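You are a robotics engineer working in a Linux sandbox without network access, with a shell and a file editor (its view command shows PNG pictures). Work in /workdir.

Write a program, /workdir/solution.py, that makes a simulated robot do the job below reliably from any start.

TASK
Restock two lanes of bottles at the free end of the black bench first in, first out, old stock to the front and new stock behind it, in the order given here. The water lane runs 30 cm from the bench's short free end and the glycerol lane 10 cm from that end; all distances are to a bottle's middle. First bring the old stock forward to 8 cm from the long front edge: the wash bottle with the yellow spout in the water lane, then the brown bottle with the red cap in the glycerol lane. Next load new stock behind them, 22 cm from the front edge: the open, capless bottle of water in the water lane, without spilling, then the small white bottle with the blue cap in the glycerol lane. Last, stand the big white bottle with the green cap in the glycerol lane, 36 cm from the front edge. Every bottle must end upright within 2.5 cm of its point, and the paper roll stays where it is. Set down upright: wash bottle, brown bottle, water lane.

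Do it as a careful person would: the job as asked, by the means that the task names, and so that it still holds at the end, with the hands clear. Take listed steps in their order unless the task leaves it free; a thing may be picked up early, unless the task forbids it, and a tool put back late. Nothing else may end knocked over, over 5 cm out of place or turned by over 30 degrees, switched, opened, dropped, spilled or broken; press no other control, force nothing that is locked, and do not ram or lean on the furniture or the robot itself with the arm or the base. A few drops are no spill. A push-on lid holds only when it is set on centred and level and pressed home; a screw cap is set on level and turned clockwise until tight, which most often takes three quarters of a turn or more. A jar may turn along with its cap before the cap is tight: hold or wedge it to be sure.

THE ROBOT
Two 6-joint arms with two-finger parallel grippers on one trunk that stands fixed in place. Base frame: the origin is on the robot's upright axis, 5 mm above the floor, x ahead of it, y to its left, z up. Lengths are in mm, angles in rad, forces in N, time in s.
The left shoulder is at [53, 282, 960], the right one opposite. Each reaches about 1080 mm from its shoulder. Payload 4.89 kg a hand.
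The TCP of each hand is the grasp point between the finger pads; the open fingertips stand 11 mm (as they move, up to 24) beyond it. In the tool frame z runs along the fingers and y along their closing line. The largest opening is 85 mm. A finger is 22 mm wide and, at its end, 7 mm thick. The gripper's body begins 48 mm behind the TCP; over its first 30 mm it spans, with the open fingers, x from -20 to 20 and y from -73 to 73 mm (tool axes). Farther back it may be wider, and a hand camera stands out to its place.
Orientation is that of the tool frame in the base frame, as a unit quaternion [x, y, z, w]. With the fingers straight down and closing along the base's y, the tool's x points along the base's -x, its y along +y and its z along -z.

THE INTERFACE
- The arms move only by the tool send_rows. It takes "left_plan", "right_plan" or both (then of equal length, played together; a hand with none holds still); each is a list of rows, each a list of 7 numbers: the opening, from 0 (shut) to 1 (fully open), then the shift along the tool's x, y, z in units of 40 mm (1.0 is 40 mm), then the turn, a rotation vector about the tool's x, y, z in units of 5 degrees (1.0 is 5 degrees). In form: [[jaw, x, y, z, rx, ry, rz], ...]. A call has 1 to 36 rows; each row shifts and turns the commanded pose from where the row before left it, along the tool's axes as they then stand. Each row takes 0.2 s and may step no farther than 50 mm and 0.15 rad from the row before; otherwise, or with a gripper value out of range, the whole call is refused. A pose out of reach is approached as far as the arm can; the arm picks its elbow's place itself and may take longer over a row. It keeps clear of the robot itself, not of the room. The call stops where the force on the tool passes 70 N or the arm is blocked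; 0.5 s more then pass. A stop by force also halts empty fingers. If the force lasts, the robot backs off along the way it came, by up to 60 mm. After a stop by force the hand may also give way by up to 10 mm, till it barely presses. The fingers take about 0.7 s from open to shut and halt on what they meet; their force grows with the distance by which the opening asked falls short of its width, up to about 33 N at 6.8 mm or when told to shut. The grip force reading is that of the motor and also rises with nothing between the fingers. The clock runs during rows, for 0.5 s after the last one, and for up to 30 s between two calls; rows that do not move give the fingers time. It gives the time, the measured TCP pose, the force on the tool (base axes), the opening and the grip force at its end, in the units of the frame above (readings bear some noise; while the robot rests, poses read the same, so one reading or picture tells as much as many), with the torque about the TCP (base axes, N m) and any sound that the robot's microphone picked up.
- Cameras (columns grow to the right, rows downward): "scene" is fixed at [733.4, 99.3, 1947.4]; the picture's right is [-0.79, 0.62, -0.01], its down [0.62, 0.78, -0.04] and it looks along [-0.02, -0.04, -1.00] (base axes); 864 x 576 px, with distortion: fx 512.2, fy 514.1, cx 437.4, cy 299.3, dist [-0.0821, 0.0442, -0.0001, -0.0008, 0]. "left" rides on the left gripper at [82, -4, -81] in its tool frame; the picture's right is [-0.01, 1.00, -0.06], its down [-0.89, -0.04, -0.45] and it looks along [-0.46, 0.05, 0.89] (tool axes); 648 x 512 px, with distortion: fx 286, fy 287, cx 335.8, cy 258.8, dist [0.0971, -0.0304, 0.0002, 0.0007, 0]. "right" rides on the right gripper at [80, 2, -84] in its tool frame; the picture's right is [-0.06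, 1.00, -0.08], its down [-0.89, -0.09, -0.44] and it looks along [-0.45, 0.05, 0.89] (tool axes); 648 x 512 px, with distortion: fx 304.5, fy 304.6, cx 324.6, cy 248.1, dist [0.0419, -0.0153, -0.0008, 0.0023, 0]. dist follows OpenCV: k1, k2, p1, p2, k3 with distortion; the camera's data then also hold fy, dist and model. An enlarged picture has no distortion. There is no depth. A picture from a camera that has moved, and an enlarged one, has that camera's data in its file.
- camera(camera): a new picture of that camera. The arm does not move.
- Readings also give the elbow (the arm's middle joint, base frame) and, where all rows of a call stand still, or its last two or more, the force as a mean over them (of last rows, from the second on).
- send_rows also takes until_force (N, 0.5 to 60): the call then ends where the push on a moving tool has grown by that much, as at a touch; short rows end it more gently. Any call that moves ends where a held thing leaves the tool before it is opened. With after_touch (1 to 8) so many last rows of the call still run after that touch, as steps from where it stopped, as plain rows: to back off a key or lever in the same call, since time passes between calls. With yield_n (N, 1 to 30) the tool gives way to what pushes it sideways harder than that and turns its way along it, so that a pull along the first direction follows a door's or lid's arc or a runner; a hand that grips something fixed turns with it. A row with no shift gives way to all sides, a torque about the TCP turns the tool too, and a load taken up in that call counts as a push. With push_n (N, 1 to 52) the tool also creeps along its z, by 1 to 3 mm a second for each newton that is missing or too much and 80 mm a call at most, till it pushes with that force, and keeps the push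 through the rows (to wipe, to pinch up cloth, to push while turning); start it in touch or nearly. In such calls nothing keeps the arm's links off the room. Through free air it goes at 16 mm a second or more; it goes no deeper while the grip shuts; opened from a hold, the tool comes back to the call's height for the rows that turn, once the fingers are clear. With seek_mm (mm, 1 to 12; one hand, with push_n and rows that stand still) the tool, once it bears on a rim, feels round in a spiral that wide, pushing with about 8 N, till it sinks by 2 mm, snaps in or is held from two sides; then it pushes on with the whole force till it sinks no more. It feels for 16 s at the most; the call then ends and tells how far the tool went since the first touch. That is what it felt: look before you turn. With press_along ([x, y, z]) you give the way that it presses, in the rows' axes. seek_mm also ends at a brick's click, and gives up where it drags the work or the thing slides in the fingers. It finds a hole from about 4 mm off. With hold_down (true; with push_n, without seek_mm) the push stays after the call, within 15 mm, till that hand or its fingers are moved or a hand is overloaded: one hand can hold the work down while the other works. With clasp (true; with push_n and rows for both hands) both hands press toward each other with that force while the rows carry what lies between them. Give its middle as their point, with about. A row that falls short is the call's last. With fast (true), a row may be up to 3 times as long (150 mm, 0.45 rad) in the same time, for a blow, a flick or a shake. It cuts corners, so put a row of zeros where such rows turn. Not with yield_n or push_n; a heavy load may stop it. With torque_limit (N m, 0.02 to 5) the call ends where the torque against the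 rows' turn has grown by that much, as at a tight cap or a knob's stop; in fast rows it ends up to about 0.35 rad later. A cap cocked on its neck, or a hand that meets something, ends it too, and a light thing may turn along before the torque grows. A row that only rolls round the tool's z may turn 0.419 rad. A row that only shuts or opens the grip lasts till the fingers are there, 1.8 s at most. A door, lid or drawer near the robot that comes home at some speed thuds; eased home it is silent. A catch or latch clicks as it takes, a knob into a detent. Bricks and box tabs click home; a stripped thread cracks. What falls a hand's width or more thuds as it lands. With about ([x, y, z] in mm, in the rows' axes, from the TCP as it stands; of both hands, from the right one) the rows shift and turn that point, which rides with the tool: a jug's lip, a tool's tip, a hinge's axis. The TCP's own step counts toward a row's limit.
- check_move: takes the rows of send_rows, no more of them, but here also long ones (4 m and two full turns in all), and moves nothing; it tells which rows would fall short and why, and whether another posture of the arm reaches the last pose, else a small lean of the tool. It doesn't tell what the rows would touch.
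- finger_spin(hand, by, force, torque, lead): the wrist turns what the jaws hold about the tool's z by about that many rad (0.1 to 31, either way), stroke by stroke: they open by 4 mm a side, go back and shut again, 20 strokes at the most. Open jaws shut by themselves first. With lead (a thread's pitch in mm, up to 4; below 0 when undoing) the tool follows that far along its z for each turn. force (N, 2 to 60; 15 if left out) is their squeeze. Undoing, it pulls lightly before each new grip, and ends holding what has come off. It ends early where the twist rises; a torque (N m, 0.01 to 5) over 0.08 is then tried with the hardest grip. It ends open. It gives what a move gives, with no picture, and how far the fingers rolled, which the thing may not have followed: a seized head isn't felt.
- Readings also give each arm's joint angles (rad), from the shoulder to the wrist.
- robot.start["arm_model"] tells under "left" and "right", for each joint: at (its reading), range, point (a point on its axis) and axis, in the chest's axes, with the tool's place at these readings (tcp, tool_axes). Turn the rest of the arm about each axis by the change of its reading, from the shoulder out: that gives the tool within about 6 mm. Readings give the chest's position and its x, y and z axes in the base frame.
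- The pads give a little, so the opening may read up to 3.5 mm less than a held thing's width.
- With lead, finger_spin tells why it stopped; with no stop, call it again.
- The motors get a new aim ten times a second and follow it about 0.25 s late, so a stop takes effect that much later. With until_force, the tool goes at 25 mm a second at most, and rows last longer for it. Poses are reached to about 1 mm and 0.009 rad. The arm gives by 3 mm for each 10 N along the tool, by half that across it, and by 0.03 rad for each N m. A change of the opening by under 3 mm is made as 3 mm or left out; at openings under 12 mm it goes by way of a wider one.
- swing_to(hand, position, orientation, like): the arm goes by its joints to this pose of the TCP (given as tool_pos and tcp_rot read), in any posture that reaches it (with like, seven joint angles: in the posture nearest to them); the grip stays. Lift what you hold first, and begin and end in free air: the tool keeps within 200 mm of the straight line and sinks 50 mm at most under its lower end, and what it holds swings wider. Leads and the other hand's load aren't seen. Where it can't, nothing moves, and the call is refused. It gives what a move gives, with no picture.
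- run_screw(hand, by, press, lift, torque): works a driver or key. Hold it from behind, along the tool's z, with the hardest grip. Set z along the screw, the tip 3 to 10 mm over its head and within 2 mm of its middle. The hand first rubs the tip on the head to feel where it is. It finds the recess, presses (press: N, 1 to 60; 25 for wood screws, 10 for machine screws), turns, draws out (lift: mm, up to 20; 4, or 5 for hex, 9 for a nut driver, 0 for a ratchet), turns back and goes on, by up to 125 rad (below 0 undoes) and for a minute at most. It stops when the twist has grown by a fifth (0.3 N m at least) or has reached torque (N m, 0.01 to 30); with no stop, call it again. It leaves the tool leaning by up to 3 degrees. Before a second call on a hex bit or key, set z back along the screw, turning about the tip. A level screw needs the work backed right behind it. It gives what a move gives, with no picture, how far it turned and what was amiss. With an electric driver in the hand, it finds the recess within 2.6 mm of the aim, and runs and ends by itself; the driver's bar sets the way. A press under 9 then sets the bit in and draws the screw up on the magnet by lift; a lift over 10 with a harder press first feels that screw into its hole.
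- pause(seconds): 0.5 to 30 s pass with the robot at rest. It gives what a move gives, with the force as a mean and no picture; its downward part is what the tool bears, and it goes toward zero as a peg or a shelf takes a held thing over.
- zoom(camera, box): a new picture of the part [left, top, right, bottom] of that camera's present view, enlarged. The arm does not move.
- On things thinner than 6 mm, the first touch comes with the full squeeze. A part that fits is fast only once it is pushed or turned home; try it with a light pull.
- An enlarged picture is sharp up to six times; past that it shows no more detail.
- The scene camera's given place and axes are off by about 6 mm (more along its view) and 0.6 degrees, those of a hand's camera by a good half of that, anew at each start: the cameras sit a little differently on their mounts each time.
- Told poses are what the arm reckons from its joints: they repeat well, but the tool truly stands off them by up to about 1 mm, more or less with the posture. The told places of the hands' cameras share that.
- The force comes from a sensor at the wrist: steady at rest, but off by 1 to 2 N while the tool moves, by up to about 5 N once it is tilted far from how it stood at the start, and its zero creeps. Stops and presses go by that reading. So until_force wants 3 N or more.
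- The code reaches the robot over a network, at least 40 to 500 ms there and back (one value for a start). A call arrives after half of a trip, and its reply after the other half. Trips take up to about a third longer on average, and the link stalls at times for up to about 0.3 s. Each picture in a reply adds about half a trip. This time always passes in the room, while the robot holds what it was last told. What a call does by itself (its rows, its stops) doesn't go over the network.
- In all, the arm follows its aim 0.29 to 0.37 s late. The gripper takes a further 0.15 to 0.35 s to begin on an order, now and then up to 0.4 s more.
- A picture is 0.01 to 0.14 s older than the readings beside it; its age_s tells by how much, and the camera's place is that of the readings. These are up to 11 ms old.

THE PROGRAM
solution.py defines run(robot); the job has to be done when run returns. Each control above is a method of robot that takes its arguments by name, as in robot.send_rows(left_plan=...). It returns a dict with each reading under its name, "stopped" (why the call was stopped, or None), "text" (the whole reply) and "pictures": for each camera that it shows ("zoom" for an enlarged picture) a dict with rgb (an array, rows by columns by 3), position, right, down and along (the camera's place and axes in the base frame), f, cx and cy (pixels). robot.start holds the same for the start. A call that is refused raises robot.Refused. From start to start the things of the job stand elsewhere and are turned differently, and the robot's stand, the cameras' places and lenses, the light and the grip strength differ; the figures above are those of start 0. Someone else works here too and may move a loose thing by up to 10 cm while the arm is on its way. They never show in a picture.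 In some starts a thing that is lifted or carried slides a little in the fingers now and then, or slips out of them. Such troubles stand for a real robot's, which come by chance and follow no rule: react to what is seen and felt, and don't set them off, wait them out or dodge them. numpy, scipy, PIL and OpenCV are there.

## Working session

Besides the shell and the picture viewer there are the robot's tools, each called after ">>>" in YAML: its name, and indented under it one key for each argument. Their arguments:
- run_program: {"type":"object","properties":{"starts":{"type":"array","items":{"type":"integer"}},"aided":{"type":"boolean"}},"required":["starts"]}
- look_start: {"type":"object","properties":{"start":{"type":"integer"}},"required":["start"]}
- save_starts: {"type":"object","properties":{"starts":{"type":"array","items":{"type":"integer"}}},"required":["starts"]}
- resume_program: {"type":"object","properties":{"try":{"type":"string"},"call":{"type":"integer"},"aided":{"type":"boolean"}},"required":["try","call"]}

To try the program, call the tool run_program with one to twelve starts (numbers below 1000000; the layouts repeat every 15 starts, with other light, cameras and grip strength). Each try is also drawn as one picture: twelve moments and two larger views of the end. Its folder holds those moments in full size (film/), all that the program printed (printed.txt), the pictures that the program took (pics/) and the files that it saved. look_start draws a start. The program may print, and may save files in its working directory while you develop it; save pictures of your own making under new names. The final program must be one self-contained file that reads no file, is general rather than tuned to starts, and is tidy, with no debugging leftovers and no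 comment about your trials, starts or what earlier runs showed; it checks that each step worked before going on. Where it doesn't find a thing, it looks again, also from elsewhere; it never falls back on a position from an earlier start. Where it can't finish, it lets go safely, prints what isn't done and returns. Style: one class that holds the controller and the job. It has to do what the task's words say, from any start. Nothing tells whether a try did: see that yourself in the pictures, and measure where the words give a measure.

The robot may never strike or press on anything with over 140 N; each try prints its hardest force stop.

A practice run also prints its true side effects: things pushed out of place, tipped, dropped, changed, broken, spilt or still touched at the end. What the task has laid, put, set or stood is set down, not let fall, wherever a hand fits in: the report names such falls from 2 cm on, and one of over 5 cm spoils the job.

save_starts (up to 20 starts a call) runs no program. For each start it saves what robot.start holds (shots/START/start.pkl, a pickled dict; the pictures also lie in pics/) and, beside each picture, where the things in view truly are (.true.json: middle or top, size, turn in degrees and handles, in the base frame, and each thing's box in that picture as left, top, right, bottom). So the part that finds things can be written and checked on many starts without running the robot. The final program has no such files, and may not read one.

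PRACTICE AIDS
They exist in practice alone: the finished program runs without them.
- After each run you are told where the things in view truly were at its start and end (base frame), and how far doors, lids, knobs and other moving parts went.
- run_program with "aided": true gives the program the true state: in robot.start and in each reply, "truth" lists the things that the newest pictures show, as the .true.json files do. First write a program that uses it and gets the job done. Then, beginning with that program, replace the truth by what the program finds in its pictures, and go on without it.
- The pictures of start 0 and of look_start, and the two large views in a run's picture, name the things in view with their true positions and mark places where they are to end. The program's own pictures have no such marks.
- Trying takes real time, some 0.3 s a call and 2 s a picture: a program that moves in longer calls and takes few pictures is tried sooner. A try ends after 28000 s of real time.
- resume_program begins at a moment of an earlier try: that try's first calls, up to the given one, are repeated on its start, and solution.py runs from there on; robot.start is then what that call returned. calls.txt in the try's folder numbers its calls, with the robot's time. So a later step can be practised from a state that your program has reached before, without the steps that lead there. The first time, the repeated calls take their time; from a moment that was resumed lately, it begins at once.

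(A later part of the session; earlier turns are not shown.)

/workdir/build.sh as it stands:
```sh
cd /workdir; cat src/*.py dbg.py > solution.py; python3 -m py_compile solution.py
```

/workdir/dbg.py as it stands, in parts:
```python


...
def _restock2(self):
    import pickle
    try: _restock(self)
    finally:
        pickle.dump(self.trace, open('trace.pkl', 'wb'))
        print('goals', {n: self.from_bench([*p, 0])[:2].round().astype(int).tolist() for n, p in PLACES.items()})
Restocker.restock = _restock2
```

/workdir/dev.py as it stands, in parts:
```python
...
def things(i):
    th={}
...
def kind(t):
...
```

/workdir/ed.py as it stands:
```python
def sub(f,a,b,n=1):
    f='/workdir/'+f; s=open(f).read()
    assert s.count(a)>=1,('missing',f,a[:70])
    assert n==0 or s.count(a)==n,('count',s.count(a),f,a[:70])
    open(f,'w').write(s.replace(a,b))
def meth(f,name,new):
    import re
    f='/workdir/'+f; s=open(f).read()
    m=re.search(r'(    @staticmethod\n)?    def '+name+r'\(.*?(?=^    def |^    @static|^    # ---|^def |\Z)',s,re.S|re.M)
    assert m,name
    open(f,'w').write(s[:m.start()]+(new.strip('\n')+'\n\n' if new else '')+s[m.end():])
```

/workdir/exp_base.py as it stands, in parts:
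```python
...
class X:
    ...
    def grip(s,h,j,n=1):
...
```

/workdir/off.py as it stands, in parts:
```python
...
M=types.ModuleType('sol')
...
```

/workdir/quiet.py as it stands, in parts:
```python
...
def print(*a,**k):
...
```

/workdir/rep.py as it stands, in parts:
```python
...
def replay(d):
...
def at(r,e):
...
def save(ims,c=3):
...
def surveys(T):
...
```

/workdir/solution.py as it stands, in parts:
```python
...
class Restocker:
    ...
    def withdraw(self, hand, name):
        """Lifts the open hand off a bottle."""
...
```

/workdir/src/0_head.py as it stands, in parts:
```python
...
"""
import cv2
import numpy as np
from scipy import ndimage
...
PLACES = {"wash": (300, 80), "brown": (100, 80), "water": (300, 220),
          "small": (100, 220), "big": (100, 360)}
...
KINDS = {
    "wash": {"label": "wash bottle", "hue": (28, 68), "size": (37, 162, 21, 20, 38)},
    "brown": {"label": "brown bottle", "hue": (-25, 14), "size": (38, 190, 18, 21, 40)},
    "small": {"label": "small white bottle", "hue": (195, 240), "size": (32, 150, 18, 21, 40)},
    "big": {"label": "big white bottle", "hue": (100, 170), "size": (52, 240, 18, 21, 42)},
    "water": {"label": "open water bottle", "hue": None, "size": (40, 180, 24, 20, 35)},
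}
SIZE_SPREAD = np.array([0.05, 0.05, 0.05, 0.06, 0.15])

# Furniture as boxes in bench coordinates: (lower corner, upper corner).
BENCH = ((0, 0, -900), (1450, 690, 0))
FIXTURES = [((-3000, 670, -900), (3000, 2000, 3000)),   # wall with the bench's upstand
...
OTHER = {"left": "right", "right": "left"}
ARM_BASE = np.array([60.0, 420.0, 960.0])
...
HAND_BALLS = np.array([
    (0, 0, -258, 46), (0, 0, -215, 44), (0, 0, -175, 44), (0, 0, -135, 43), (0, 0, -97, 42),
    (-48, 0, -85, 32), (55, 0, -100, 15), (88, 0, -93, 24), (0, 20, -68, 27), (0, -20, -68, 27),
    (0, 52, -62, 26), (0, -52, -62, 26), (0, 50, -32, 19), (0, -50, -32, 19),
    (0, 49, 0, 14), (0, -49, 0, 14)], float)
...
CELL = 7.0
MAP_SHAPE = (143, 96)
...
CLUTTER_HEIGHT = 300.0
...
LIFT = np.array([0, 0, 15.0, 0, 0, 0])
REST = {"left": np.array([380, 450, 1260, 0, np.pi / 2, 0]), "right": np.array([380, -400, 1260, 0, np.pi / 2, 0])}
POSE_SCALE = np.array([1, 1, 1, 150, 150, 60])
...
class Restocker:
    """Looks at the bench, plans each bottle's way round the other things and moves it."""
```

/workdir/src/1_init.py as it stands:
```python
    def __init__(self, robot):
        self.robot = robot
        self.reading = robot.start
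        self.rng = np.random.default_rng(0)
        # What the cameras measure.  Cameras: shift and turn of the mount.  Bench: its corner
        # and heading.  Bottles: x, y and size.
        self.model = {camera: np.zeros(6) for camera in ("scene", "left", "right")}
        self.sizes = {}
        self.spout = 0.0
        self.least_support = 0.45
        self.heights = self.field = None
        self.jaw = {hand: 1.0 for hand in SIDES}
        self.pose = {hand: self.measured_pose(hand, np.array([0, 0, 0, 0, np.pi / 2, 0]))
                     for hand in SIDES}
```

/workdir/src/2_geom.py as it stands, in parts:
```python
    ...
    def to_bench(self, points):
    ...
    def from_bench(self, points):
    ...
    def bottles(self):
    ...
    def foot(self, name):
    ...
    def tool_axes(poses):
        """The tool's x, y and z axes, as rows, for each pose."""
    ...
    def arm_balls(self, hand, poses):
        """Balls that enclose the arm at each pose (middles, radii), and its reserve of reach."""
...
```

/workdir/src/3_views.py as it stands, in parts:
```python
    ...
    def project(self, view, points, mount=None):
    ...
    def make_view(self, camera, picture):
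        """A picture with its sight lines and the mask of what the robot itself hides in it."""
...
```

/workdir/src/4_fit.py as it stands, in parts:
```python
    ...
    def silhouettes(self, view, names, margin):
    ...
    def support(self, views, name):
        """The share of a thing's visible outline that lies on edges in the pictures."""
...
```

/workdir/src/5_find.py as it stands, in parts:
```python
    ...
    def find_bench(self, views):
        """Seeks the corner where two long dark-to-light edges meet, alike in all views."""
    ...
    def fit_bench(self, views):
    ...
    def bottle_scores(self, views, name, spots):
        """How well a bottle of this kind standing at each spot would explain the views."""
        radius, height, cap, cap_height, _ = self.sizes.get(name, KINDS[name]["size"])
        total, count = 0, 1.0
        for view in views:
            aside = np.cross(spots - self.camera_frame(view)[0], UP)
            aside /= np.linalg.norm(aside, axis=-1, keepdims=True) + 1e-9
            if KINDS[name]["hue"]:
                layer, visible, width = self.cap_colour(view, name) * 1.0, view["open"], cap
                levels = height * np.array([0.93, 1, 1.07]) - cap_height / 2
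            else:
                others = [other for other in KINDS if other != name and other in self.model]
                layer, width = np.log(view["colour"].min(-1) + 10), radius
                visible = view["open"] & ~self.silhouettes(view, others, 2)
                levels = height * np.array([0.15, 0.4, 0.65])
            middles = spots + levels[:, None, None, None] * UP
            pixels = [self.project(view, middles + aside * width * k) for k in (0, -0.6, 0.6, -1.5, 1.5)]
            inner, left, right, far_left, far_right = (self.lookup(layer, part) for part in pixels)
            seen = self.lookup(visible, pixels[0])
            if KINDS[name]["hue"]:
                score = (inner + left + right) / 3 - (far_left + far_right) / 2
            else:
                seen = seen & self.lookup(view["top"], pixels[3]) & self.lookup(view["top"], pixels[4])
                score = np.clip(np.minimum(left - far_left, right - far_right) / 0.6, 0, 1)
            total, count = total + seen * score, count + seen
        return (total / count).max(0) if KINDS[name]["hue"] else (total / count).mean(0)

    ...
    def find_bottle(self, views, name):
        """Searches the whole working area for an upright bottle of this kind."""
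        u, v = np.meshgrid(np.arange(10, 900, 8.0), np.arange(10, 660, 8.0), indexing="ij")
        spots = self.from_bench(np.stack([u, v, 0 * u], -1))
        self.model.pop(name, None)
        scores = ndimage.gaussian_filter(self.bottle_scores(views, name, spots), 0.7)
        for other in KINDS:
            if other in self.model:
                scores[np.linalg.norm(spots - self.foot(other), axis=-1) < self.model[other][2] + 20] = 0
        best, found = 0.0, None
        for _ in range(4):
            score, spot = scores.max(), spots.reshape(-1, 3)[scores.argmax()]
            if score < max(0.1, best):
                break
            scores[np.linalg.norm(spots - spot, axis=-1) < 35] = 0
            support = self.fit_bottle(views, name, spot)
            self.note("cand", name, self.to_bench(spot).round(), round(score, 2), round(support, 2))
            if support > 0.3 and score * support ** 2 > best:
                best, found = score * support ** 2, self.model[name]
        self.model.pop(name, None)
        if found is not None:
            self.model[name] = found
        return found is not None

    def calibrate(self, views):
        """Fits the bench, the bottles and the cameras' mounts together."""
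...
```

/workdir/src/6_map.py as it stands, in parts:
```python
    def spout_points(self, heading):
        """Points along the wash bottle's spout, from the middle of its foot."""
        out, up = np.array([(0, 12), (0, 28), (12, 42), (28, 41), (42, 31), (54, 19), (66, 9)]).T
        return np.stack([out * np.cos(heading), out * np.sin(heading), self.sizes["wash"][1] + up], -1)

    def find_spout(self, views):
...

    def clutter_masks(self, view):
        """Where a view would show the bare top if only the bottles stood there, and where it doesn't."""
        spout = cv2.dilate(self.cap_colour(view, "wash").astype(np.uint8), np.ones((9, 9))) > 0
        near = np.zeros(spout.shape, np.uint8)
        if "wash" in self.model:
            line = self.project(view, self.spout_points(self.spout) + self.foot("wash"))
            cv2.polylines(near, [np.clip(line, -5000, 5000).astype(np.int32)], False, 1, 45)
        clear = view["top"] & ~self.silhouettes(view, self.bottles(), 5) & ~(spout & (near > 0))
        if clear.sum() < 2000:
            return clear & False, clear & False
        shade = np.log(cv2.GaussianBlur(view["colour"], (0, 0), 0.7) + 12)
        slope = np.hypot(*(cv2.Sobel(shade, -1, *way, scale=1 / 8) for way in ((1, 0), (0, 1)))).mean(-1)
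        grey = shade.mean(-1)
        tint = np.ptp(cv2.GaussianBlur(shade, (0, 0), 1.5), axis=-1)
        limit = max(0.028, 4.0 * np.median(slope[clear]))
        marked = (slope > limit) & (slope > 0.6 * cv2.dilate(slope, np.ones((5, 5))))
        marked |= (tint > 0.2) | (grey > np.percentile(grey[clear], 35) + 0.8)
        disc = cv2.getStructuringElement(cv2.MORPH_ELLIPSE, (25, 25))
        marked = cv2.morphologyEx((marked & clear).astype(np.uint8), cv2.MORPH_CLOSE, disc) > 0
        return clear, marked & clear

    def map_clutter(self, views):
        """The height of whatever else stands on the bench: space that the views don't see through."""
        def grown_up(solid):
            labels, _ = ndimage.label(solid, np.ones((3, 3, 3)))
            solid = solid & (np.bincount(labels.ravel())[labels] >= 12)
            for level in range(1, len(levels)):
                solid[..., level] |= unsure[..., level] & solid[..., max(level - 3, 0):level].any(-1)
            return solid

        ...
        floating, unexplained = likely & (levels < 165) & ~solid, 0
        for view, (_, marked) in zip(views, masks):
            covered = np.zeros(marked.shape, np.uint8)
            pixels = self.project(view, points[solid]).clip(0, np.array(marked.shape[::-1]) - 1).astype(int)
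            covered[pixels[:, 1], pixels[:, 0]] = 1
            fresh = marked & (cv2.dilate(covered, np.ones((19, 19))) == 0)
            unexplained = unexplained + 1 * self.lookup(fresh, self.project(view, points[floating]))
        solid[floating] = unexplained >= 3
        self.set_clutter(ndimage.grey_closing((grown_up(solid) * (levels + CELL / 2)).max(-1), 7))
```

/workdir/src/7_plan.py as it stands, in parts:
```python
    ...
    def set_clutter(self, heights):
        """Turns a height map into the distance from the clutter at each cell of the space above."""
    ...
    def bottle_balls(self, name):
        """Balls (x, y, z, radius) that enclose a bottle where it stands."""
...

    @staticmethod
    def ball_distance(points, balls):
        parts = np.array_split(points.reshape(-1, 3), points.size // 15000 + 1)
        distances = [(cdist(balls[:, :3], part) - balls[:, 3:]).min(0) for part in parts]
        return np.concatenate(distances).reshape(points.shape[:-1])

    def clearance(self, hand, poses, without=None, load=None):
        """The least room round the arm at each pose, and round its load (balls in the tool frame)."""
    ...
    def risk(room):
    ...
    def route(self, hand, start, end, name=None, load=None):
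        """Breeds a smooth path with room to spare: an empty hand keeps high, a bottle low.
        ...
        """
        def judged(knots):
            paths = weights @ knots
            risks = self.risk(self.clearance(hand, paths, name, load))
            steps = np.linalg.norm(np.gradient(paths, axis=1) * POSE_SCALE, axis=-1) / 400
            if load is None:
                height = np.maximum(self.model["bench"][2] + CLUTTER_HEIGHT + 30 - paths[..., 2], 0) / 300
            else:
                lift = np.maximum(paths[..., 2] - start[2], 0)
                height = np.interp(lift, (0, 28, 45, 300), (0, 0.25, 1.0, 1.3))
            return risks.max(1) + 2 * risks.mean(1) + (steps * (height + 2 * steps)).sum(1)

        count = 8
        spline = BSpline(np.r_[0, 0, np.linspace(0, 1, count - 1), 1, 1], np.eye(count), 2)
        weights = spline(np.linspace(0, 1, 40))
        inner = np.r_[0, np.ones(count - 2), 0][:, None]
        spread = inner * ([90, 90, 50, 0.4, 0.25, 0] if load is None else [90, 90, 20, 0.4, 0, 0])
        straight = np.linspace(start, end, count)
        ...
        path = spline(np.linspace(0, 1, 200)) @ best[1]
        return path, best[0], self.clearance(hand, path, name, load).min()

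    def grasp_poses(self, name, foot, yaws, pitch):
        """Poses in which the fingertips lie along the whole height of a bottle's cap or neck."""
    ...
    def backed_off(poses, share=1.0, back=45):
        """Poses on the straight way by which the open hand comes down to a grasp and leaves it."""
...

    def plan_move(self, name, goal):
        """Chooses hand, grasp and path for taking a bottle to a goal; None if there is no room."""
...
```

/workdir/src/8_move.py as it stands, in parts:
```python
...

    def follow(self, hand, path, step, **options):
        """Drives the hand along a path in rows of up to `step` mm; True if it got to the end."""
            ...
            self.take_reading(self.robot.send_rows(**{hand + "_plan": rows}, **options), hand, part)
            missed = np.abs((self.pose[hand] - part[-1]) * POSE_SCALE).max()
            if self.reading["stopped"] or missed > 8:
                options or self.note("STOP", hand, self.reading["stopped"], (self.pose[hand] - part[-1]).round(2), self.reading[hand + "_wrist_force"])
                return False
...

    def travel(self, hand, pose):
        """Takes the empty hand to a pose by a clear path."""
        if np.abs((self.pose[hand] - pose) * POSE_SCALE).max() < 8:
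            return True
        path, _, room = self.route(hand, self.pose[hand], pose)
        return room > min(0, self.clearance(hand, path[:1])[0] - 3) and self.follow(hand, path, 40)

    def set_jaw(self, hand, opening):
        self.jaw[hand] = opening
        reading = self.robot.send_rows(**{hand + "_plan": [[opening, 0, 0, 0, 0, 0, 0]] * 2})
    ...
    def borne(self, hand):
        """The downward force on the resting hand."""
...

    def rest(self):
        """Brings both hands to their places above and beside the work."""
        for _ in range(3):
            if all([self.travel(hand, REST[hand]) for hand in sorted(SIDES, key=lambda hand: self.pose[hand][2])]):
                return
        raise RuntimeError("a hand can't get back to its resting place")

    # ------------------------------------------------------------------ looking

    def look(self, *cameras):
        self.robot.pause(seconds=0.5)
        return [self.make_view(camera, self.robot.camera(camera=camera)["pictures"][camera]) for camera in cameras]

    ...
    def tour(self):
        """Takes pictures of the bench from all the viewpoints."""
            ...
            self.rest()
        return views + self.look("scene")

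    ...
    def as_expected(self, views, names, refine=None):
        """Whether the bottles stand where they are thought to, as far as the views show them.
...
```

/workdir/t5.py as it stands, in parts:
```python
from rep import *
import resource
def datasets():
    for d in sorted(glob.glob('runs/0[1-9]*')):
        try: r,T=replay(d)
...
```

```bash
cd /workdir && python3 - <<'E'
from ed import *
sub('src/5_find.py','''        best, found = 0.0, None
''','''        # Without a cap's colour to go by, the outline has to fit all the better.
        needed = self.least_support + (-0.1 if KINDS[name]["hue"] else 0.25)
        best, found = 0.0, None
''')
sub('src/5_find.py','if support > 0.3 and','if support > needed and')
sub('src/5_find.py','if score < max(0.1, best):','if score < max(0.2, best):')
sub('src/5_find.py','''        for other in KINDS:
            if other in self.model:
                scores[''','''        for other in self.bottles():
            scores[''')
sub('src/5_find.py','''                others = [other for other in KINDS if other != name and other in self.model]
''','')
sub('src/5_find.py','self.silhouettes(view, others, 2)','self.silhouettes(view, self.bottles(), 2)')
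sub('src/6_map.py','''        self.set_clutter(ndimage.grey_closing((grown_up(solid) * (levels + CELL / 2)).max(-1), 7))''','''        heights = (grown_up(solid) * (levels + CELL / 2)).max(-1)
        self.set_clutter(ndimage.grey_closing(heights * self.without_specks(heights > 0, 14), 7))''')
sub('src/6_map.py','''            labels, _ = ndimage.label(solid, np.ones((3, 3, 3)))
            solid = solid & (np.bincount(labels.ravel())[labels] >= 12)
''','''            solid = self.without_specks(solid, 12)
''')
sub('src/6_map.py','''    def map_clutter(''','''    @staticmethod
    def without_specks(mask, least):
        labels, _ = ndimage.label(mask, np.ones((3,) * mask.ndim))
        return mask & (np.bincount(labels.ravel())[labels] >= least)

    def map_clutter(''')
sub('src/6_map.py','''    def spout_points(''','''    # ------------------------------------------------------------------ the spout and the other things

    def spout_points(''')
# planner
sub('src/7_plan.py','''        def judged(knots):
            paths = weights @ knots
            risks = self.risk(self.clearance(hand, paths, name, load))
''','''        def room_along(paths):
            near_start = np.maximum(1 - np.linalg.norm((paths - start) * POSE_SCALE, axis=-1) / 60, 0)
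            return self.clearance(hand, paths, name, load) + allowance * near_start

        def judged(knots):
            paths = weights @ knots
            risks = self.risk(room_along(paths))
''')
sub('src/7_plan.py','''        count = 8
''','''        # A tight start can't be helped, as long as the path leads out of it.
        allowance = np.clip(6 - self.clearance(hand, start[None], name, load)[0], 0, 16)
        count = 8
''')
sub('src/7_plan.py','''self.clearance(hand, path, name, load).min()
''','''room_along(path).min()
''')
meth('src/7_plan.py','plan_move','''
    def choose_grip(self, hand, name, goal, pitch):
        """The hand's best headings for taking and for leaving a bottle: cost, both poses and load."""
        def ways_to(foot):
            offset = foot - ARM_BASE * [1, SIDES[hand], 1]
            grasps = self.grasp_poses(name, foot, np.arctan2(offset[1], offset[0]) + turns, pitch)
            return np.array([self.backed_off(grasps, share) for share in np.linspace(0, 1, 7)])

        turns = np.radians(np.arange(-80, 81, 4))
        load, ways = self.bottle_balls(name), ways_to(self.foot(name))
        middles, radii, _ = self.arm_balls(hand, ways)
        own = (self.ball_distance(middles, load) - radii).min((0, 2))
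        room = np.minimum(self.clearance(hand, np.r_[ways, ways[:1] + LIFT], name).min(0), 3 * own + 6)
        taking = self.risk(room) + 0.05 * turns ** 2
        grasp = ways[0, taking.argmin()]
        load[:, :3] = (load[:, :3] - grasp[:3]) @ self.tool_axes(grasp).T
        ways = ways_to(goal)
        room = np.minimum(self.clearance(hand, ways, name).min(0), self.clearance(hand, ways[0] + LIFT, name, load))
        leaving = self.risk(room) + 0.05 * (turns ** 2 + (ways[0, :, 3] - grasp[3]) ** 2)
        return taking.min() + leaving.min() + 0.04 * abs(pitch - 1.1), grasp, ways[0, leaving.argmin()], load

    def plan_move(self, name, goal):
        """Chooses hand, grasp and path for taking a bottle to a goal; None if there is no room."""
        grips = [(*self.choose_grip(hand, name, goal, pitch), hand)
                 for hand in SIDES for pitch in np.radians((20, 27, 35, 43, 52, 62, 72, 80))]
        best = None
        for cost, grasp, release, load, hand in sorted(grips, key=lambda grip: grip[0])[:6]:
            if cost > 1.2 or (best and best["cost"] < cost + 0.4):
                break
            path, path_cost, room = self.route(hand, grasp + LIFT, release + LIFT, name, load)
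            if room > 0 and (best is None or cost + path_cost < best["cost"]):
                best = {"name": name, "cost": cost + path_cost, "hand": hand, "grasp": grasp, "path": path, "room": room}
        return best

    def plan_room(self, name, goal):
        """A plan for standing aside a bottle that is in this one's way; None if that doesn't help."""
        u, v = np.meshgrid(np.arange(70, 700, 30), np.arange(70, 600, 30))
        spots = np.c_[u.ravel(), v.ravel()]
        bare = ndimage.distance_transform_edt(self.heights == 0)[tuple((spots / CELL).astype(int).T)] * CELL
        spots = spots[(cdist(spots, list(PLACES.values())).min(1) > 120) & (bare > 70)]
        spots = self.from_bench(np.c_[spots, np.zeros(len(spots))])
        others = [other for other in self.bottles() if other != name and not self.in_place(other)]
        for other in sorted(others, key=lambda other: cdist([self.foot(other)], [goal, self.foot(name)]).min()):
            standing = self.model.pop(other)
            wanted, taken = self.plan_move(name, goal), [self.foot(bottle)[:2] for bottle in self.bottles()]
            self.model[other] = standing
            if wanted is None:
                continue
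            swept = self.arm_balls(wanted["hand"], wanted["path"][::10])[0][:, -len(HAND_BALLS):, :2]
            free = spots[cdist(spots[:, :2], np.r_[swept.reshape(-1, 2), taken]).min(1) > standing[2] + 70]
            for spot in free[np.linalg.norm(free - self.foot(other), axis=1).argsort()[:30:3]]:
                plan = self.plan_move(other, spot)
                if plan:
                    return plan
        return None
''')
sub('src/8_move.py','''            missed = np.abs((self.pose[hand] - part[-1]) * POSE_SCALE).max()
            if self.reading["stopped"] or missed > 8:
                options or self.note("STOP", hand, self.reading["stopped"],''','''            if self.reading["stopped"] or not self.is_at(hand, part[-1]):
                step == 3 or self.note("STOP", hand, str(self.reading["stopped"])[:70],''')
sub('src/8_move.py','''    def follow(''','''    def is_at(self, hand, pose):
        """Whether the hand is at a pose, allowing for how the arm gives under a load."""
        slack = 1 + np.linalg.norm(self.reading[hand + "_wrist_force"]) / 12
        return (np.linalg.norm((self.pose[hand] - pose)[:3]) < 6 * slack
                and np.linalg.norm(self.tool_axes(self.pose[hand]) - self.tool_axes(pose)) < 0.06 * slack)

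    def follow(''')
meth('src/8_move.py','travel','''
    def travel(self, hand, pose):
        """Takes the empty hand to a pose by a clear path; False if it doesn't get there."""
        if self.is_at(hand, pose):
            return True
        path, _, room = self.route(hand, self.pose[hand], pose)
        if room < 8: self.note("tight travel", hand, round(room))
        return room > 0 and self.follow(hand, path, 40)
''')
meth('src/8_move.py','rest','''
    def rest(self):
        """Brings both hands to their places above and beside the work."""
        for _ in range(4):
            stuck = [hand for hand in SIDES if not self.travel(hand, REST[hand])]
            if not stuck:
                return
            for hand in stuck:
                if self.pose[hand][2] < REST[hand][2] - 60:
                    self.withdraw(hand)
        raise RuntimeError("a hand can't get back to its resting place")
''')
sub('src/8_move.py','''    def rest(self):''','''    def withdraw(self, hand, name=None):
        """Lifts the open hand up and back, off the named bottle."""
        ends = np.array([self.backed_off(self.pose[hand], back=back) for back in (45, 20, 0, 70)])
        rooms = self.clearance(hand, np.linspace(self.pose[hand], ends, 8)[1:], name).min(0)
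        self.follow(hand, ends[np.minimum(rooms, 5).argmax()], 14)

    def rest(self):''')
sub('src/8_move.py','''        return views + self.look("scene")''','''        return views + self.look("scene", *SIDES)''')
meth('src/8_move.py','survey','''
    def find_bottles(self, views):
        for name in KINDS:
            self.model.pop(name, None)
        # The capped bottles come first: they help to calibrate the cameras for the clear one.
        for names in ([name for name in KINDS if KINDS[name]["hue"]], KINDS):
            for name in names:
                if name not in self.model:
                    self.find_bottle(views, name)
            if set(self.bottles()) - set(self.sizes):
                self.calibrate(views)
        if "wash" in self.model:
            self.find_spout(views)

    def survey(self):
        """Finds the bottles and maps all else on the bench, from new viewpoints if anything is amiss."""
        self.rest()
        for _ in range(2):
            views = self.tour()
            if not self.sizes:
                self.fit_bench(views)
            self.find_bottles(views)
            self.note("survey", round(self.support(views, "bench"), 2), *[f"{n} {self.to_bench(self.foot(n))[:2].round()} {self.support(views, n):.2f}" for n in self.bottles()])
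            self.map_clutter(views)
            views = views[-3:]
            self.scene_masks = self.clutter_masks(views[0])
            if len(self.bottles()) == len(KINDS) and self.as_expected(views, KINDS):
                return

    def clutter_moved(self, scene):
        """Whether the scene camera shows something where the top was bare at the survey."""
        clear, marked = self.scene_masks
        bare = clear & ~ndimage.binary_dilation(marked, iterations=4)
        fresh = ndimage.binary_opening(self.clutter_masks(scene)[1] & bare, iterations=4)
        if fresh.any(): self.note("fresh", fresh.sum())
        return self.without_specks(fresh, 400).any()
''')
sub('src/1_init.py','self.heights = self.field = None','self.heights = self.field = self.scene_masks = None')
E
cat > src/9_job.py <<'E'
    # ------------------------------------------------------------------ handling a bottle

    def holds(self, hand, name):
        return abs(self.reading[hand + "_finger_gap"] - 2 * self.sizes[name][2]) < 6

    def lift(self, hand, name, pose, empty):
        """Lifts the gripped bottle to the pose; returns its weight, or None if it doesn't hang freely."""
        # A heavy bottle bends the arm down, which a second go makes up for.
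        for _ in range(2):
            if self.pose[hand][2] < pose[2] - 2 and not (self.follow(hand, pose, 5) and self.holds(hand, name)):
                return None
        weight = self.borne(hand) - empty
        self.note("weight", round(weight, 1), self.reading[hand + "_finger_gap"], self.reading[hand + "_torque"])
        if -1 < weight < 1.5 and self.holds(hand, name):
            # It is either very light, or has slid down onto the bench and weighs more higher up.
            self.follow(hand, pose + LIFT / 4, 3)
            self.note("reweigh", round(weight, 1), round(self.borne(hand) - empty, 1))
            if self.borne(hand) - empty > weight + 1.2:
                return None
        return weight if weight > -1 and self.holds(hand, name) else None

    def carry(self, hand, name, path, least_load):
        """Carries the bottle along the path for as long as it hangs freely and meets nothing."""
        length = np.linalg.norm(np.diff(path * POSE_SCALE, axis=0), axis=1).sum()
        for stretch in np.array_split(path, int(length / 50) + 1):
            if not (self.follow(hand, stretch, 7, until_force=4) and self.borne(hand) > least_load
                    and self.holds(hand, name)):
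                self.note("ABORT", self.reading[hand + "_finger_gap"], self.reading[hand + "_wrist_force"], least_load)
                break
            self.note("  carry", self.reading[hand + "_finger_gap"], self.reading[hand + "_wrist_force"], self.reading[hand + "_torque"], (self.pose[hand] - stretch[-1]).round(2))
        # Halted above other things, it goes back to where the bottle can be set down.
        reached = np.linalg.norm((path - self.pose[hand]) * POSE_SCALE, axis=1).argmin()
        low = np.flatnonzero(path[:reached + 1, 2] < path[0, 2] + 35)[-1]
        if low < reached and self.holds(hand, name):
            self.follow(hand, path[low:reached][::-1], 7)

    def shift_bottle(self, hand, name, path):
        """Grips the bottle between the fingers, carries it, lowers it till the bench bears it and lets go."""
        empty = self.borne(hand)
        self.set_jaw(hand, 0.0)
        taken, gripped = self.pose[hand], self.holds(hand, name)
        offset = self.tool_axes(taken) @ (self.foot(name) - taken[:3]) * [1, 0, 1]
        try:
            weight = self.lift(hand, name, path[0], empty) if gripped else None
            if weight is not None:
                self.carry(hand, name, path, empty + min(0.5 * weight, weight - 2))
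            else: self.note("NO LIFT", gripped, self.reading[hand + "_finger_gap"], self.reading[hand + "_wrist_force"], empty)
        finally:
            if self.holds(hand, name) and self.borne(hand) > empty - 2:
                self.follow(hand, np.r_[self.pose[hand][:2], taken[2] - 7, self.pose[hand][3:]], 3, until_force=5)
                self.note("down", round(self.pose[hand][2] - taken[2], 1))
            self.model[name][:2] = (self.pose[hand][:3] + offset @ self.tool_axes(self.pose[hand]))[:2]
            if name == "wash":
                self.spout += self.pose[hand][3] - taken[3]
            self.set_jaw(hand, 1.0)

    def move_bottle(self, plan):
        """Carries out a plan; False if things turn out not to stand as they were seen."""
        name, hand, grasp, path = plan["name"], plan["hand"], plan["grasp"], plan["path"]
        self.note("PLAN", name, hand, grasp.round(2), round(plan["cost"], 2), round(plan["room"]), np.ptp(plan["path"][:, 2]).round())
        planned = self.foot(name)
        if not self.travel(hand, self.backed_off(grasp)):
            return False
        views = self.look("scene", OTHER[hand], hand)
        if not self.as_expected(views, self.bottles(), name) or self.clutter_moved(views[0]):
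            return False
        correction = np.r_[self.foot(name) - planned, 0, 0, 0]
        if not (self.follow(hand, self.backed_off(grasp + correction, np.array([[0.7], [0]])), 14)
                and self.as_expected(self.look(hand), [name])):
            self.withdraw(hand, name)
            return False
        self.shift_bottle(hand, name, path + np.linspace(correction, 0, len(path)))
        self.withdraw(hand, name)
        views = self.look(hand)
        self.rest()
        views += self.look("scene", *SIDES)
        ok = self.as_expected(views, self.bottles(), name) and not self.clutter_moved(views[1])
        self.note("placed", name, ok, self.to_bench(self.foot(name)).round(1))
        return ok

    # ------------------------------------------------------------------ the job

    def goal(self, name):
        """Where a bottle's foot belongs.  With its spout, the wash bottle's middle is off its axis."""
        offset = 6 * np.array([np.cos(self.spout), np.sin(self.spout), 0]) if name == "wash" else 0
        return self.from_bench([*PLACES[name], 0]) - offset

    def in_place(self, name):
        return name in self.model and np.linalg.norm(self.foot(name) - self.goal(name)) < 11

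    def locate_bench(self):
        """Raises the hands and finds the bench's corner roughly, with a second look if it is unclear."""
        views = [self.make_view(camera, picture) for camera, picture in self.robot.start["pictures"].items()]
        for hand, pose in self.pose.items():
            self.follow(hand, np.r_[pose[:2], REST[hand][2], pose[3:]], 30)
        if self.find_bench(views) < 0.16:
            for hand in SIDES:
                self.follow(hand, REST[hand], 30)
            if self.find_bench(views + self.look("scene", *SIDES)) < 0.1:
                raise RuntimeError("the bench can't be seen")
        self.set_clutter(np.full(MAP_SHAPE, CLUTTER_HEIGHT))

    def take_steps(self):
        """Always works on the first bottle in the order that isn't seen to stand in its place."""
        goes, blocked = dict.fromkeys(PLACES, 0), 0
        while not all(map(self.in_place, PLACES)):
            name = next(name for name in PLACES if not self.in_place(name))
            if goes[name] == 8 or blocked == 3:
                trouble = "moved to its place" if name in self.model else "found standing upright"
                raise RuntimeError(f"the {KINDS[name]['label']} can't be {trouble}")
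            # In poor light outlines are faint, so each further go asks a little less of them.
            self.least_support = max(LEAST_SUPPORT - 0.06 * goes[name], 0.27)
            goes[name] += 1
            goal = self.goal(name)
            plan = name in self.model and (self.plan_move(name, goal) or self.plan_room(name, goal))
            blocked = 0 if plan else blocked + 1
            if not plan: self.note("NO PLAN", name)
            if not (plan and self.move_bottle(plan)):
                self.survey()

    def restock(self):
        try:
            self.locate_bench()
            self.survey()
            self.take_steps()
        except (RuntimeError, self.robot.Refused) as trouble:
            undone = [KINDS[name]["label"] for name in PLACES if not self.in_place(name)]
            print(f"Stopped: {trouble}. Not in place: {', '.join(undone) or 'none'}.")
            if self.field is not None:
                with suppress(RuntimeError, self.robot.Refused):
                    self.rest()
        else:
            print("All five bottles stand in their places.")


def run(robot):
    Restocker(robot).restock()
E
python3 - <<'E'
from ed import *
sub('src/0_head.py','import cv2\n','from contextlib import suppress\n\nimport cv2\n')
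sub('src/0_head.py','''0.06, 0.15])
''','''0.06, 0.15])
# The share of a bottle's outline that has to lie on edges in the pictures for it to count as seen.
LEAST_SUPPORT = 0.45
''')
sub('src/1_init.py','= 0.45','= LEAST_SUPPORT')
sub('dbg.py',"        print('goals', {n: self.from_bench([*p, 0])[:2].round().astype(int).tolist() for n, p in PLACES.items()})","        import resource\n        print('goals', *[self.from_bench([*p, 0])[:2].round().astype(int) for n, p in PLACES.items()], resource.getrusage(0).ru_maxrss // 1024, 'MB')")
E
cat > t6.py <<'E'
from rep import *
ims=[]
for d in sorted(glob.glob('runs/0[1-9]*')):
    try: r,T=replay(d)
    except Exception as e: continue
    S=surveys(T);out=[];ends={b-1 for a,b in S}
    for j,e in enumerate(T[:-1]):
        if 'scene' not in e[0][0]: continue
        st=T[j+1][1];v=at(r,(e[0][:1],(st[0],st[1],e[1][2],st[3]),e[2]))[0]
        if j in ends: r.scene_masks=r.clutter_masks(v);continue
        n=[0];r.note=lambda *a:n.append(a[1]);r.clutter_moved(v);out.append(int(n[-1]))
        if n[-1]>150 and len(ims)<9:
            im=v['rgb'].copy();im[r.clutter_masks(v)[1]&r.scene_masks[0]&~r.scene_masks[1],0]=255;im[~v['open'],2]=200;ims.append(cv2.resize(im,(576,384)))
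    print(d,out)
if ims: save(ims)
E
python3 t6.py
```

```text
runs/010_start60 [254, 0, 0, 211, 237, 89, 0, 41, 64]
runs/010_start63 [0, 0, 0, 796, 362, 516, 0, 615, 0]
runs/010_start69 [0, 0, 0, 261, 0, 0, 0, 0, 273, 0, 100, 0, 86, 90, 0, 244]
runs/011_start62 [0, 272, 0, 0, 233, 0, 0, 136, 216, 0, 0, 0, 0]
runs/011_start64 [0, 0, 0, 0, 0, 70, 0, 0, 0, 0, 50]
runs/011_start65 [1369, 0, 0, 0, 0, 641, 2879, 290, 0, 64, 0]
runs/011_start66 [997, 0, 114, 363, 771, 0, 114, 0, 0]
runs/011_start67 [0, 0, 0, 0, 0, 0, 0, 0, 0]
runs/011_start68 [0, 0, 0, 0, 120, 0, 0, 0, 41, 0, 0, 0]
runs/011_start71 [156, 0, 0, 234, 586, 267, 0, 682, 0]
runs/011_start72 [186, 0, 235, 79, 1374, 79, 378, 41, 245, 0, 250, 0, 336, 41, 290, 41, 305]
runs/011_start73 [0, 0, 0, 41, 0, 0, 0, 162, 0]
runs/011_start74 [0, 0, 0, 0, 0, 0, 0, 0, 427]
```

View /tmp/m.png

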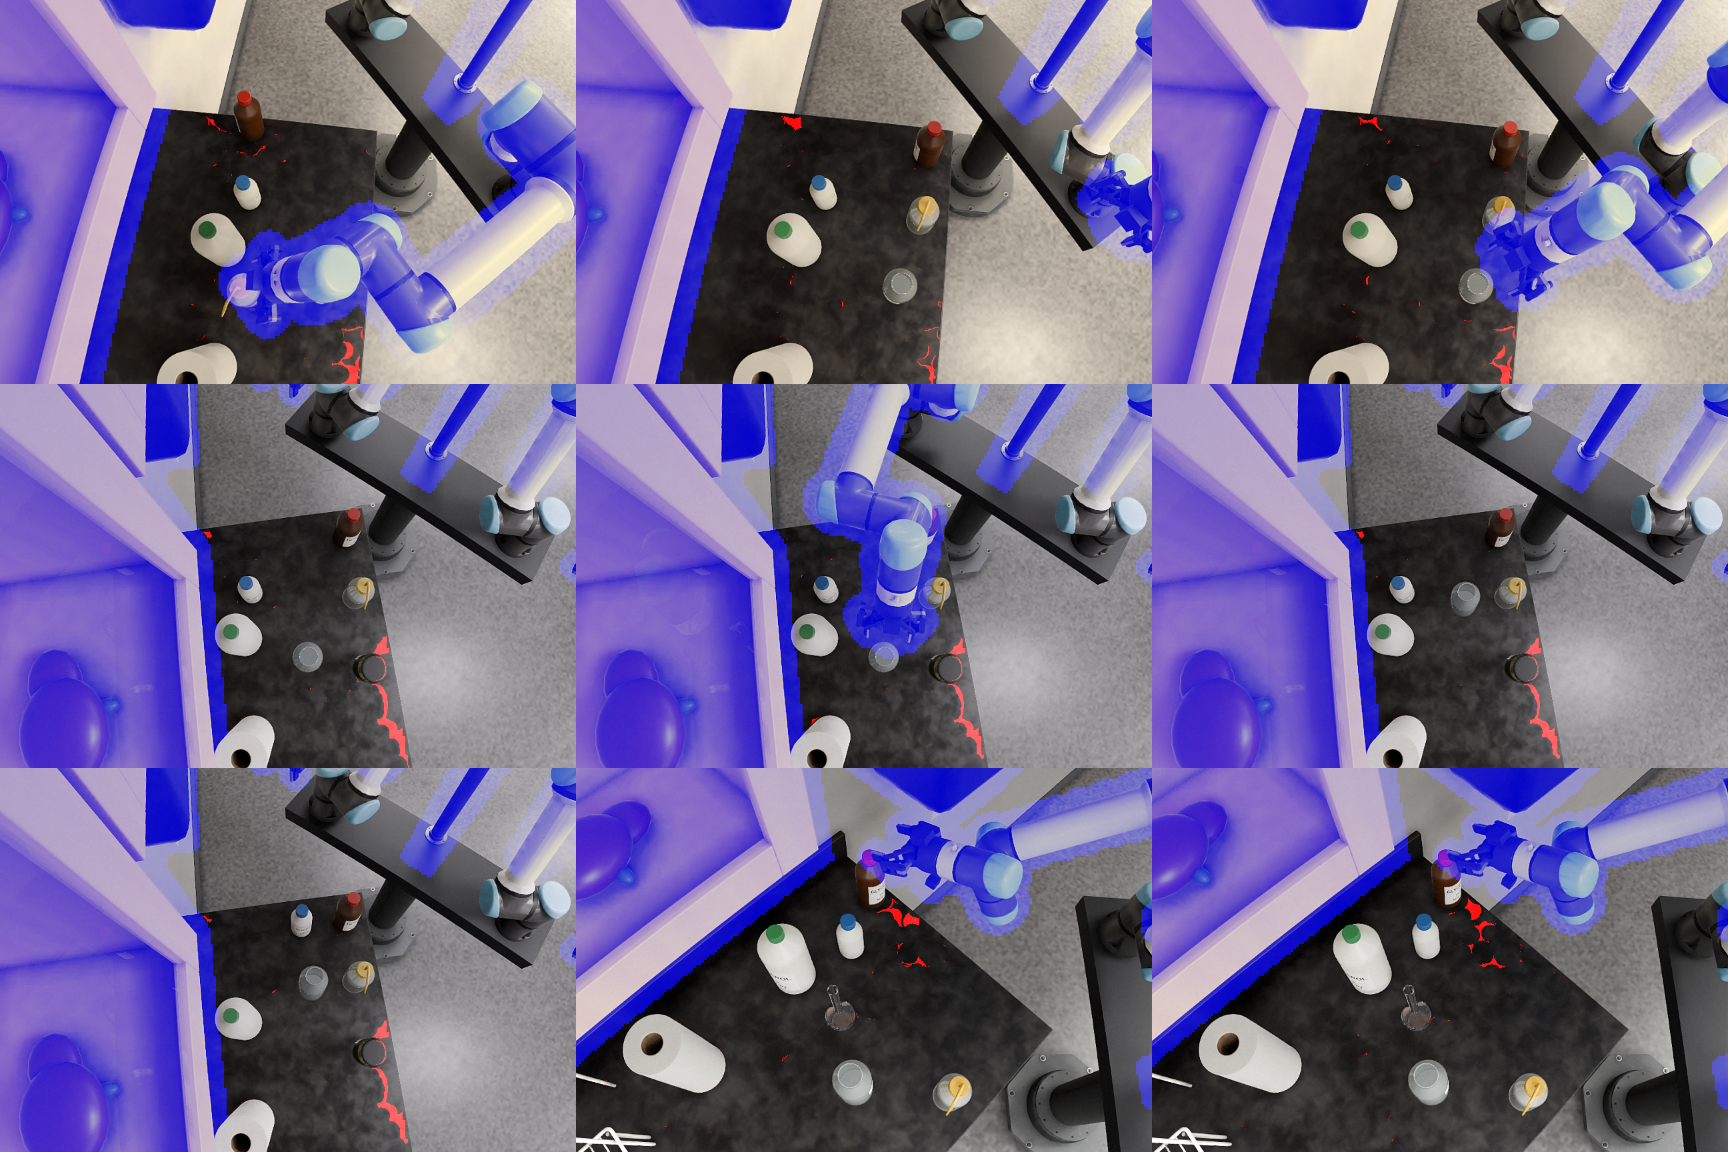

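```bash
cd /workdir && python3 - <<'E'
from ed import *
meth('src/8_move.py','clutter_moved','''
    def scene_record(self, scene):
        return self.bare_top(scene), cv2.GaussianBlur(np.log(scene["colour"].mean(-1) + 15), (0, 0), 1.0)

    def clutter_moved(self, scene):
        """Whether, apart from the bottles, edges on the bench have come or gone since the survey."""
        (open_then, then), (open_now, now) = self.surveyed, self.scene_record(scene)
        changed = np.hypot(*np.gradient(now - then)) > 0.045
        changed &= ndimage.binary_erosion(open_then & open_now, iterations=4)
        if changed.any(): self.note("fresh", self.without_specks(changed, 15).sum())
        return self.without_specks(changed, 15).sum() > 250
''')
sub('src/8_move.py','self.scene_masks = self.clutter_masks(views[0])','self.surveyed = self.scene_record(views[0])')
sub('src/1_init.py','self.scene_masks','self.surveyed')
sub('src/6_map.py','''    def clutter_masks(self, view):
        """Where a view would show the bare top if only the bottles stood there, and where it doesn't."""
''','''    def bare_top(self, view):
        """Where a view would show the bare top if only the bottles stood on it."""
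''')
sub('src/6_map.py','''        clear = view["top"] & ~self.silhouettes(view, self.bottles(), 5) & ~(spout & (near > 0))
''','''        return view["top"] & ~self.silhouettes(view, self.bottles(), 5) & ~(spout & (near > 0))

    def clutter_masks(self, view):
        """Where a view should show the bare top, and where it shows something else instead."""
        clear = self.bare_top(view)
''')
E
cat > t6.py <<'E'
from rep import *
for d in sorted(glob.glob('runs/0[1-9]*')):
    try: r,T=replay(d)
    except Exception as e: continue
    S=surveys(T);out=[];ends={b-1 for a,b in S};pos=[];i=int(d.split('start')[1])
    for j,e in enumerate(T[:-1]):
        if 'scene' not in e[0][0]: continue
        st=T[j+1][1];v=at(r,(e[0][:1],(st[0],st[1],e[1][2],st[3]),e[2]))[0]
        if j in ends: r.surveyed=r.scene_record(v);continue
        n=[0];r.note=lambda *a:n.append(a[1]);r.clutter_moved(v);out.append(int(n[-1]))
        if len(out)==2:
            for t in {tuple(t['centre']):t for k in range(i%15,60,15) for t in things(k) if 'centre' in t and kind(t) not in M.KINDS}.values():
                x,y=r.project(v,np.array(t['centre'])).astype(int);w=dict(v);c=w['colour']=v['colour'].copy();s=np.s_[max(y-50,0):y+50,max(x-50,0):x+50]
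                m=np.zeros(c.shape,np.float32);cv2.circle(m,(int(x),int(y)),35,(1,1,1),-1);m=cv2.GaussianBlur(m,(0,0),8);w['colour']=c*(1-m)+m*np.median(c[v['top']]);n=[0];r.clutter_moved(w);pos.append((t['name'],int(n[-1])))
    print(d,out,pos[:2])
E
python3 t6.py
```

```text
runs/010_start60 [0, 0, 15, 0, 0, 0, 0, 0, 0] []
runs/010_start63 [24, 46, 45, 44, 45, 44, 39, 43, 36] [('specimen jar', 1046)]
runs/010_start69 [0, 0, 0, 0, 0, 0, 0, 0, 0, 0, 0, 23, 0, 0, 32, 32] [('measuring flask', 1211)]
runs/011_start62 [0, 0, 0, 26, 0, 21, 55, 17, 49, 0, 0, 0, 24] [('empty jar', 1116), ('specimen jar', 2044)]
runs/011_start64 [16, 0, 0, 0, 57, 0, 0, 0, 0, 0, 0] [('laundry detergent', 0)]
runs/011_start65 [83, 0, 0, 0, 0, 42, 17, 0, 26, 34, 109] []
runs/011_start66 [0, 0, 0, 0, 0, 0, 0, 0, 0] [('specimen jar', 0)]
runs/011_start67 [133, 33, 60, 35, 127, 34, 69, 34, 35] [('empty jar', 1924)]
runs/011_start68 [114, 15, 59, 18, 40, 73, 0, 53, 15, 51, 78, 15] []
runs/011_start71 [23, 0, 19, 0, 0, 0, 0, 0, 0] []
runs/011_start72 [20, 0, 0, 0, 0, 0, 0, 35, 39, 23, 37, 17, 51, 36, 49, 37, 46] [('specimen jar', 668)]
runs/011_start73 [1930, 1556, 1354, 2082, 967, 1670, 1407, 2197, 1489] [('specimen jar', 3172)]
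runs/011_start74 [102, 0, 63, 86, 71, 66, 46, 92, 182] []
```

```bash
cd /workdir && python3 - <<'E'
from ed import *
sub('src/8_move.py','''        changed = np.hypot(*np.gradient(now - then)) > 0.045
        changed &= ndimage.binary_erosion(open_then & open_now, iterations=4)
        if changed.any(): self.note(''','''        change = np.hypot(*np.gradient(now - then))
        shown = ndimage.binary_erosion(open_then & open_now, iterations=4)
        changed = shown & (change > max(0.045, 3.5 * np.median(np.r_[0, change[shown]])))
        if self.without_specks(changed, 15).sum() > 100: self.note(''')
E
python3 t6.py | tail -4; sh build.sh
```

```text
runs/011_start71 [0, 0, 0, 0, 0, 0, 0, 0, 0] []
runs/011_start72 [0, 0, 0, 0, 0, 0, 0, 0, 0, 0, 0, 0, 0, 0, 0, 0, 0] [('specimen jar', 668)]
runs/011_start73 [160, 0, 174, 0, 160, 0, 0, 111, 102] [('specimen jar', 1421)]
runs/011_start74 [102, 0, 0, 0, 0, 0, 0, 0, 182] []
```

>>> run_program:
  starts: [62,64,68,72,61,70]

```text
start 62: the program ran to its end; ended at 634 s after 372 calls; force stops 0; side effects: none; picture: runs/012_start62/film.png
truly, at the start (base frame, mm): wash bottle middle [976.0, -8.0, 977.0], turned -147.0 degrees; wash worktop top [1095.0, 186.0, 879.0], turned -135.0 degrees; glycerol bottle middle [773.0, -439.0, 974.0], turned 64.0 degrees; water bottle middle [826.0, 49.0, 969.0], turned 80.0 degrees; glycerol bottle middle [825.0, -282.0, 954.0], turned 1.0 degrees; glycerol bottle middle [1007.0, -169.0, 999.0], turned -148.0 degrees; empty jar middle [772.0, 233.0, 949.0], turned -9.0 degrees
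truly, at the end (base frame, mm): wash bottle middle [609.0, 87.0, 977.0], turned -133.0 degrees; wash worktop top [1095.0, 186.0, 879.0], turned -135.0 degrees; glycerol bottle middle [462.0, -59.0, 974.0], turned 103.0 degrees; water bottle middle [711.0, -15.0, 969.0], turned 80.0 degrees; glycerol bottle middle [560.0, -161.0, 954.0], turned 22.0 degrees; glycerol bottle middle [659.0, -260.0, 999.0], turned -154.0 degrees
All five bottles stand in their places.
goals [605  80] [462 -60] [703 -19] [ 560 -160] [ 658 -260] 436 MB

start 64: the program ran to its end; ended at 439 s after 272 calls; force stops 0; side effects: none; picture: runs/012_start64/film.png
truly, at the start (base frame, mm): wash bottle middle [971.0, -83.0, 992.0], turned -134.0 degrees; glycerol bottle middle [698.0, -469.0, 983.0], turned 143.0 degrees; water bottle middle [804.0, -24.0, 978.0], turned 60.0 degrees; glycerol bottle middle [787.0, -308.0, 963.0], turned 99.0 degrees; glycerol bottle middle [937.0, -232.0, 1008.0], turned -45.0 degrees
truly, at the end (base frame, mm): wash bottle middle [596.0, 40.0, 992.0], turned -114.0 degrees; glycerol bottle middle [446.0, -102.0, 983.0], turned -174.0 degrees; water bottle middle [689.0, -71.0, 978.0], turned 61.0 degrees; glycerol bottle middle [543.0, -207.0, 963.0], turned 117.0 degrees; glycerol bottle middle [636.0, -309.0, 1008.0], turned -46.0 degrees
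All five bottles stand in their places.
goals [595  32] [ 448 -103] [690 -71] [ 543 -206] [ 637 -309] 421 MB

start 68: the program ran to its end; ended at 508 s after 303 calls; force stops 0; side effects: none; picture: runs/012_start68/film.png
truly, at the start (base frame, mm): wash bottle middle [820.0, 231.0, 990.0], turned -142.0 degrees; glycerol bottle middle [668.0, -216.0, 981.0], turned 16.0 degrees; water bottle middle [707.0, 257.0, 976.0], turned -48.0 degrees; glycerol bottle middle [738.0, -37.0, 961.0], turned -82.0 degrees; glycerol bottle middle [841.0, 65.0, 1006.0], turned 155.0 degrees
truly, at the end (base frame, mm): wash bottle middle [573.0, 138.0, 990.0], turned -165.0 degrees; glycerol bottle middle [441.0, -17.0, 981.0], turned 13.0 degrees; water bottle middle [676.0, 52.0, 976.0], turned -47.0 degrees; glycerol bottle middle [551.0, -105.0, 961.0], turned -71.0 degrees; glycerol bottle middle [661.0, -192.0, 1006.0], turned 148.0 degrees
All five bottles stand in their places.
goals [564 138] [441 -19] [675  52] [ 551 -106] [ 661 -192] 434 MB

start 72: the program ran to its end; ended at 620 s after 314 calls; force stops 0; side effects: none; picture: runs/012_start72/film.png
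truly, at the start (base frame, mm): wash bottle middle [889.0, 94.0, 993.0], turned -138.0 degrees; wash worktop top [1081.0, 143.0, 883.0], turned -136.0 degrees; glycerol bottle middle [692.0, -307.0, 978.0], turned 53.0 degrees; water bottle middle [728.0, 206.0, 973.0], turned 79.0 degrees; glycerol bottle middle [758.0, -153.0, 958.0], turned 179.0 degrees; glycerol bottle middle [944.0, -41.0, 1003.0], turned -55.0 degrees; specimen jar middle [855.0, -288.0, 933.0], turned 64.0 degrees
truly, at the end (base frame, mm): wash bottle middle [597.0, 46.0, 993.0], turned -148.0 degrees; wash worktop top [1081.0, 143.0, 883.0], turned -136.0 degrees; glycerol bottle middle [447.0, -95.0, 978.0], turned 47.0 degrees; water bottle middle [687.0, -56.0, 973.0], turned 64.0 degrees; glycerol bottle middle [542.0, -196.0, 958.0], turned 169.0 degrees; glycerol bottle middle [640.0, -298.0, 1003.0], turned -58.0 degrees
All five bottles stand in their places.
goals [589  43] [445 -96] [686 -58] [ 542 -196] [ 639 -297] 424 MB

start 61: the program ran to its end; ended at 460 s after 251 calls; force stops 0; side effects: none; picture: runs/012_start61/film.png
truly, at the start (base frame, mm): wash bottle middle [805.0, -637.0, 984.0], turned 163.0 degrees; wash worktop top [1010.0, -574.0, 886.0], turned -176.0 degrees; glycerol bottle middle [370.0, -778.0, 981.0], turned -43.0 degrees; water bottle middle [735.0, -490.0, 976.0], turned -159.0 degrees; glycerol bottle middle [508.0, -730.0, 961.0], turned -152.0 degrees; glycerol bottle middle [719.0, -762.0, 1006.0], turned -6.0 degrees
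truly, at the end (base frame, mm): wash bottle middle [576.0, -334.0, 984.0], turned 169.0 degrees; wash worktop top [1010.0, -574.0, 886.0], turned -176.0 degrees; glycerol bottle middle [368.0, -345.0, 981.0], turned -21.0 degrees; water bottle middle [579.0, -474.0, 976.0], turned -159.0 degrees; glycerol bottle middle [378.0, -486.0, 961.0], turned -148.0 degrees; glycerol bottle middle [385.0, -625.0, 1006.0], turned 17.0 degrees
All five bottles stand in their places.
goals [ 569 -333] [ 369 -346] [ 578 -473] [ 378 -486] [ 387 -626] 419 MB

start 70: the program ran to its end; ended at 432 s after 253 calls; force stops 0; side effects: none; picture: runs/012_start70/film.png
truly, at the start (base frame, mm): wash bottle middle [1017.0, 195.0, 993.0], turned -133.0 degrees; wash worktop top [1121.0, 264.0, 888.0], turned -134.0 degrees; glycerol bottle middle [739.0, -245.0, 983.0], turned 125.0 degrees; water bottle middle [826.0, 296.0, 978.0], turned -55.0 degrees; glycerol bottle middle [852.0, -47.0, 963.0], turned -125.0 degrees; glycerol bottle middle [979.0, 44.0, 1008.0], turned 31.0 degrees
truly, at the end (base frame, mm): wash bottle middle [638.0, 155.0, 993.0], turned -130.0 degrees; wash worktop top [1121.0, 264.0, 888.0], turned -134.0 degrees; glycerol bottle middle [491.0, 8.0, 983.0], turned 126.0 degrees; water bottle middle [733.0, 52.0, 978.0], turned -54.0 degrees; glycerol bottle middle [592.0, -91.0, 963.0], turned -123.0 degrees; glycerol bottle middle [692.0, -188.0, 1008.0], turned 21.0 degrees
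All five bottles stand in their places.
goals [633 149] [493   6] [733  51] [593 -92] [ 693 -190] 430 MB
```

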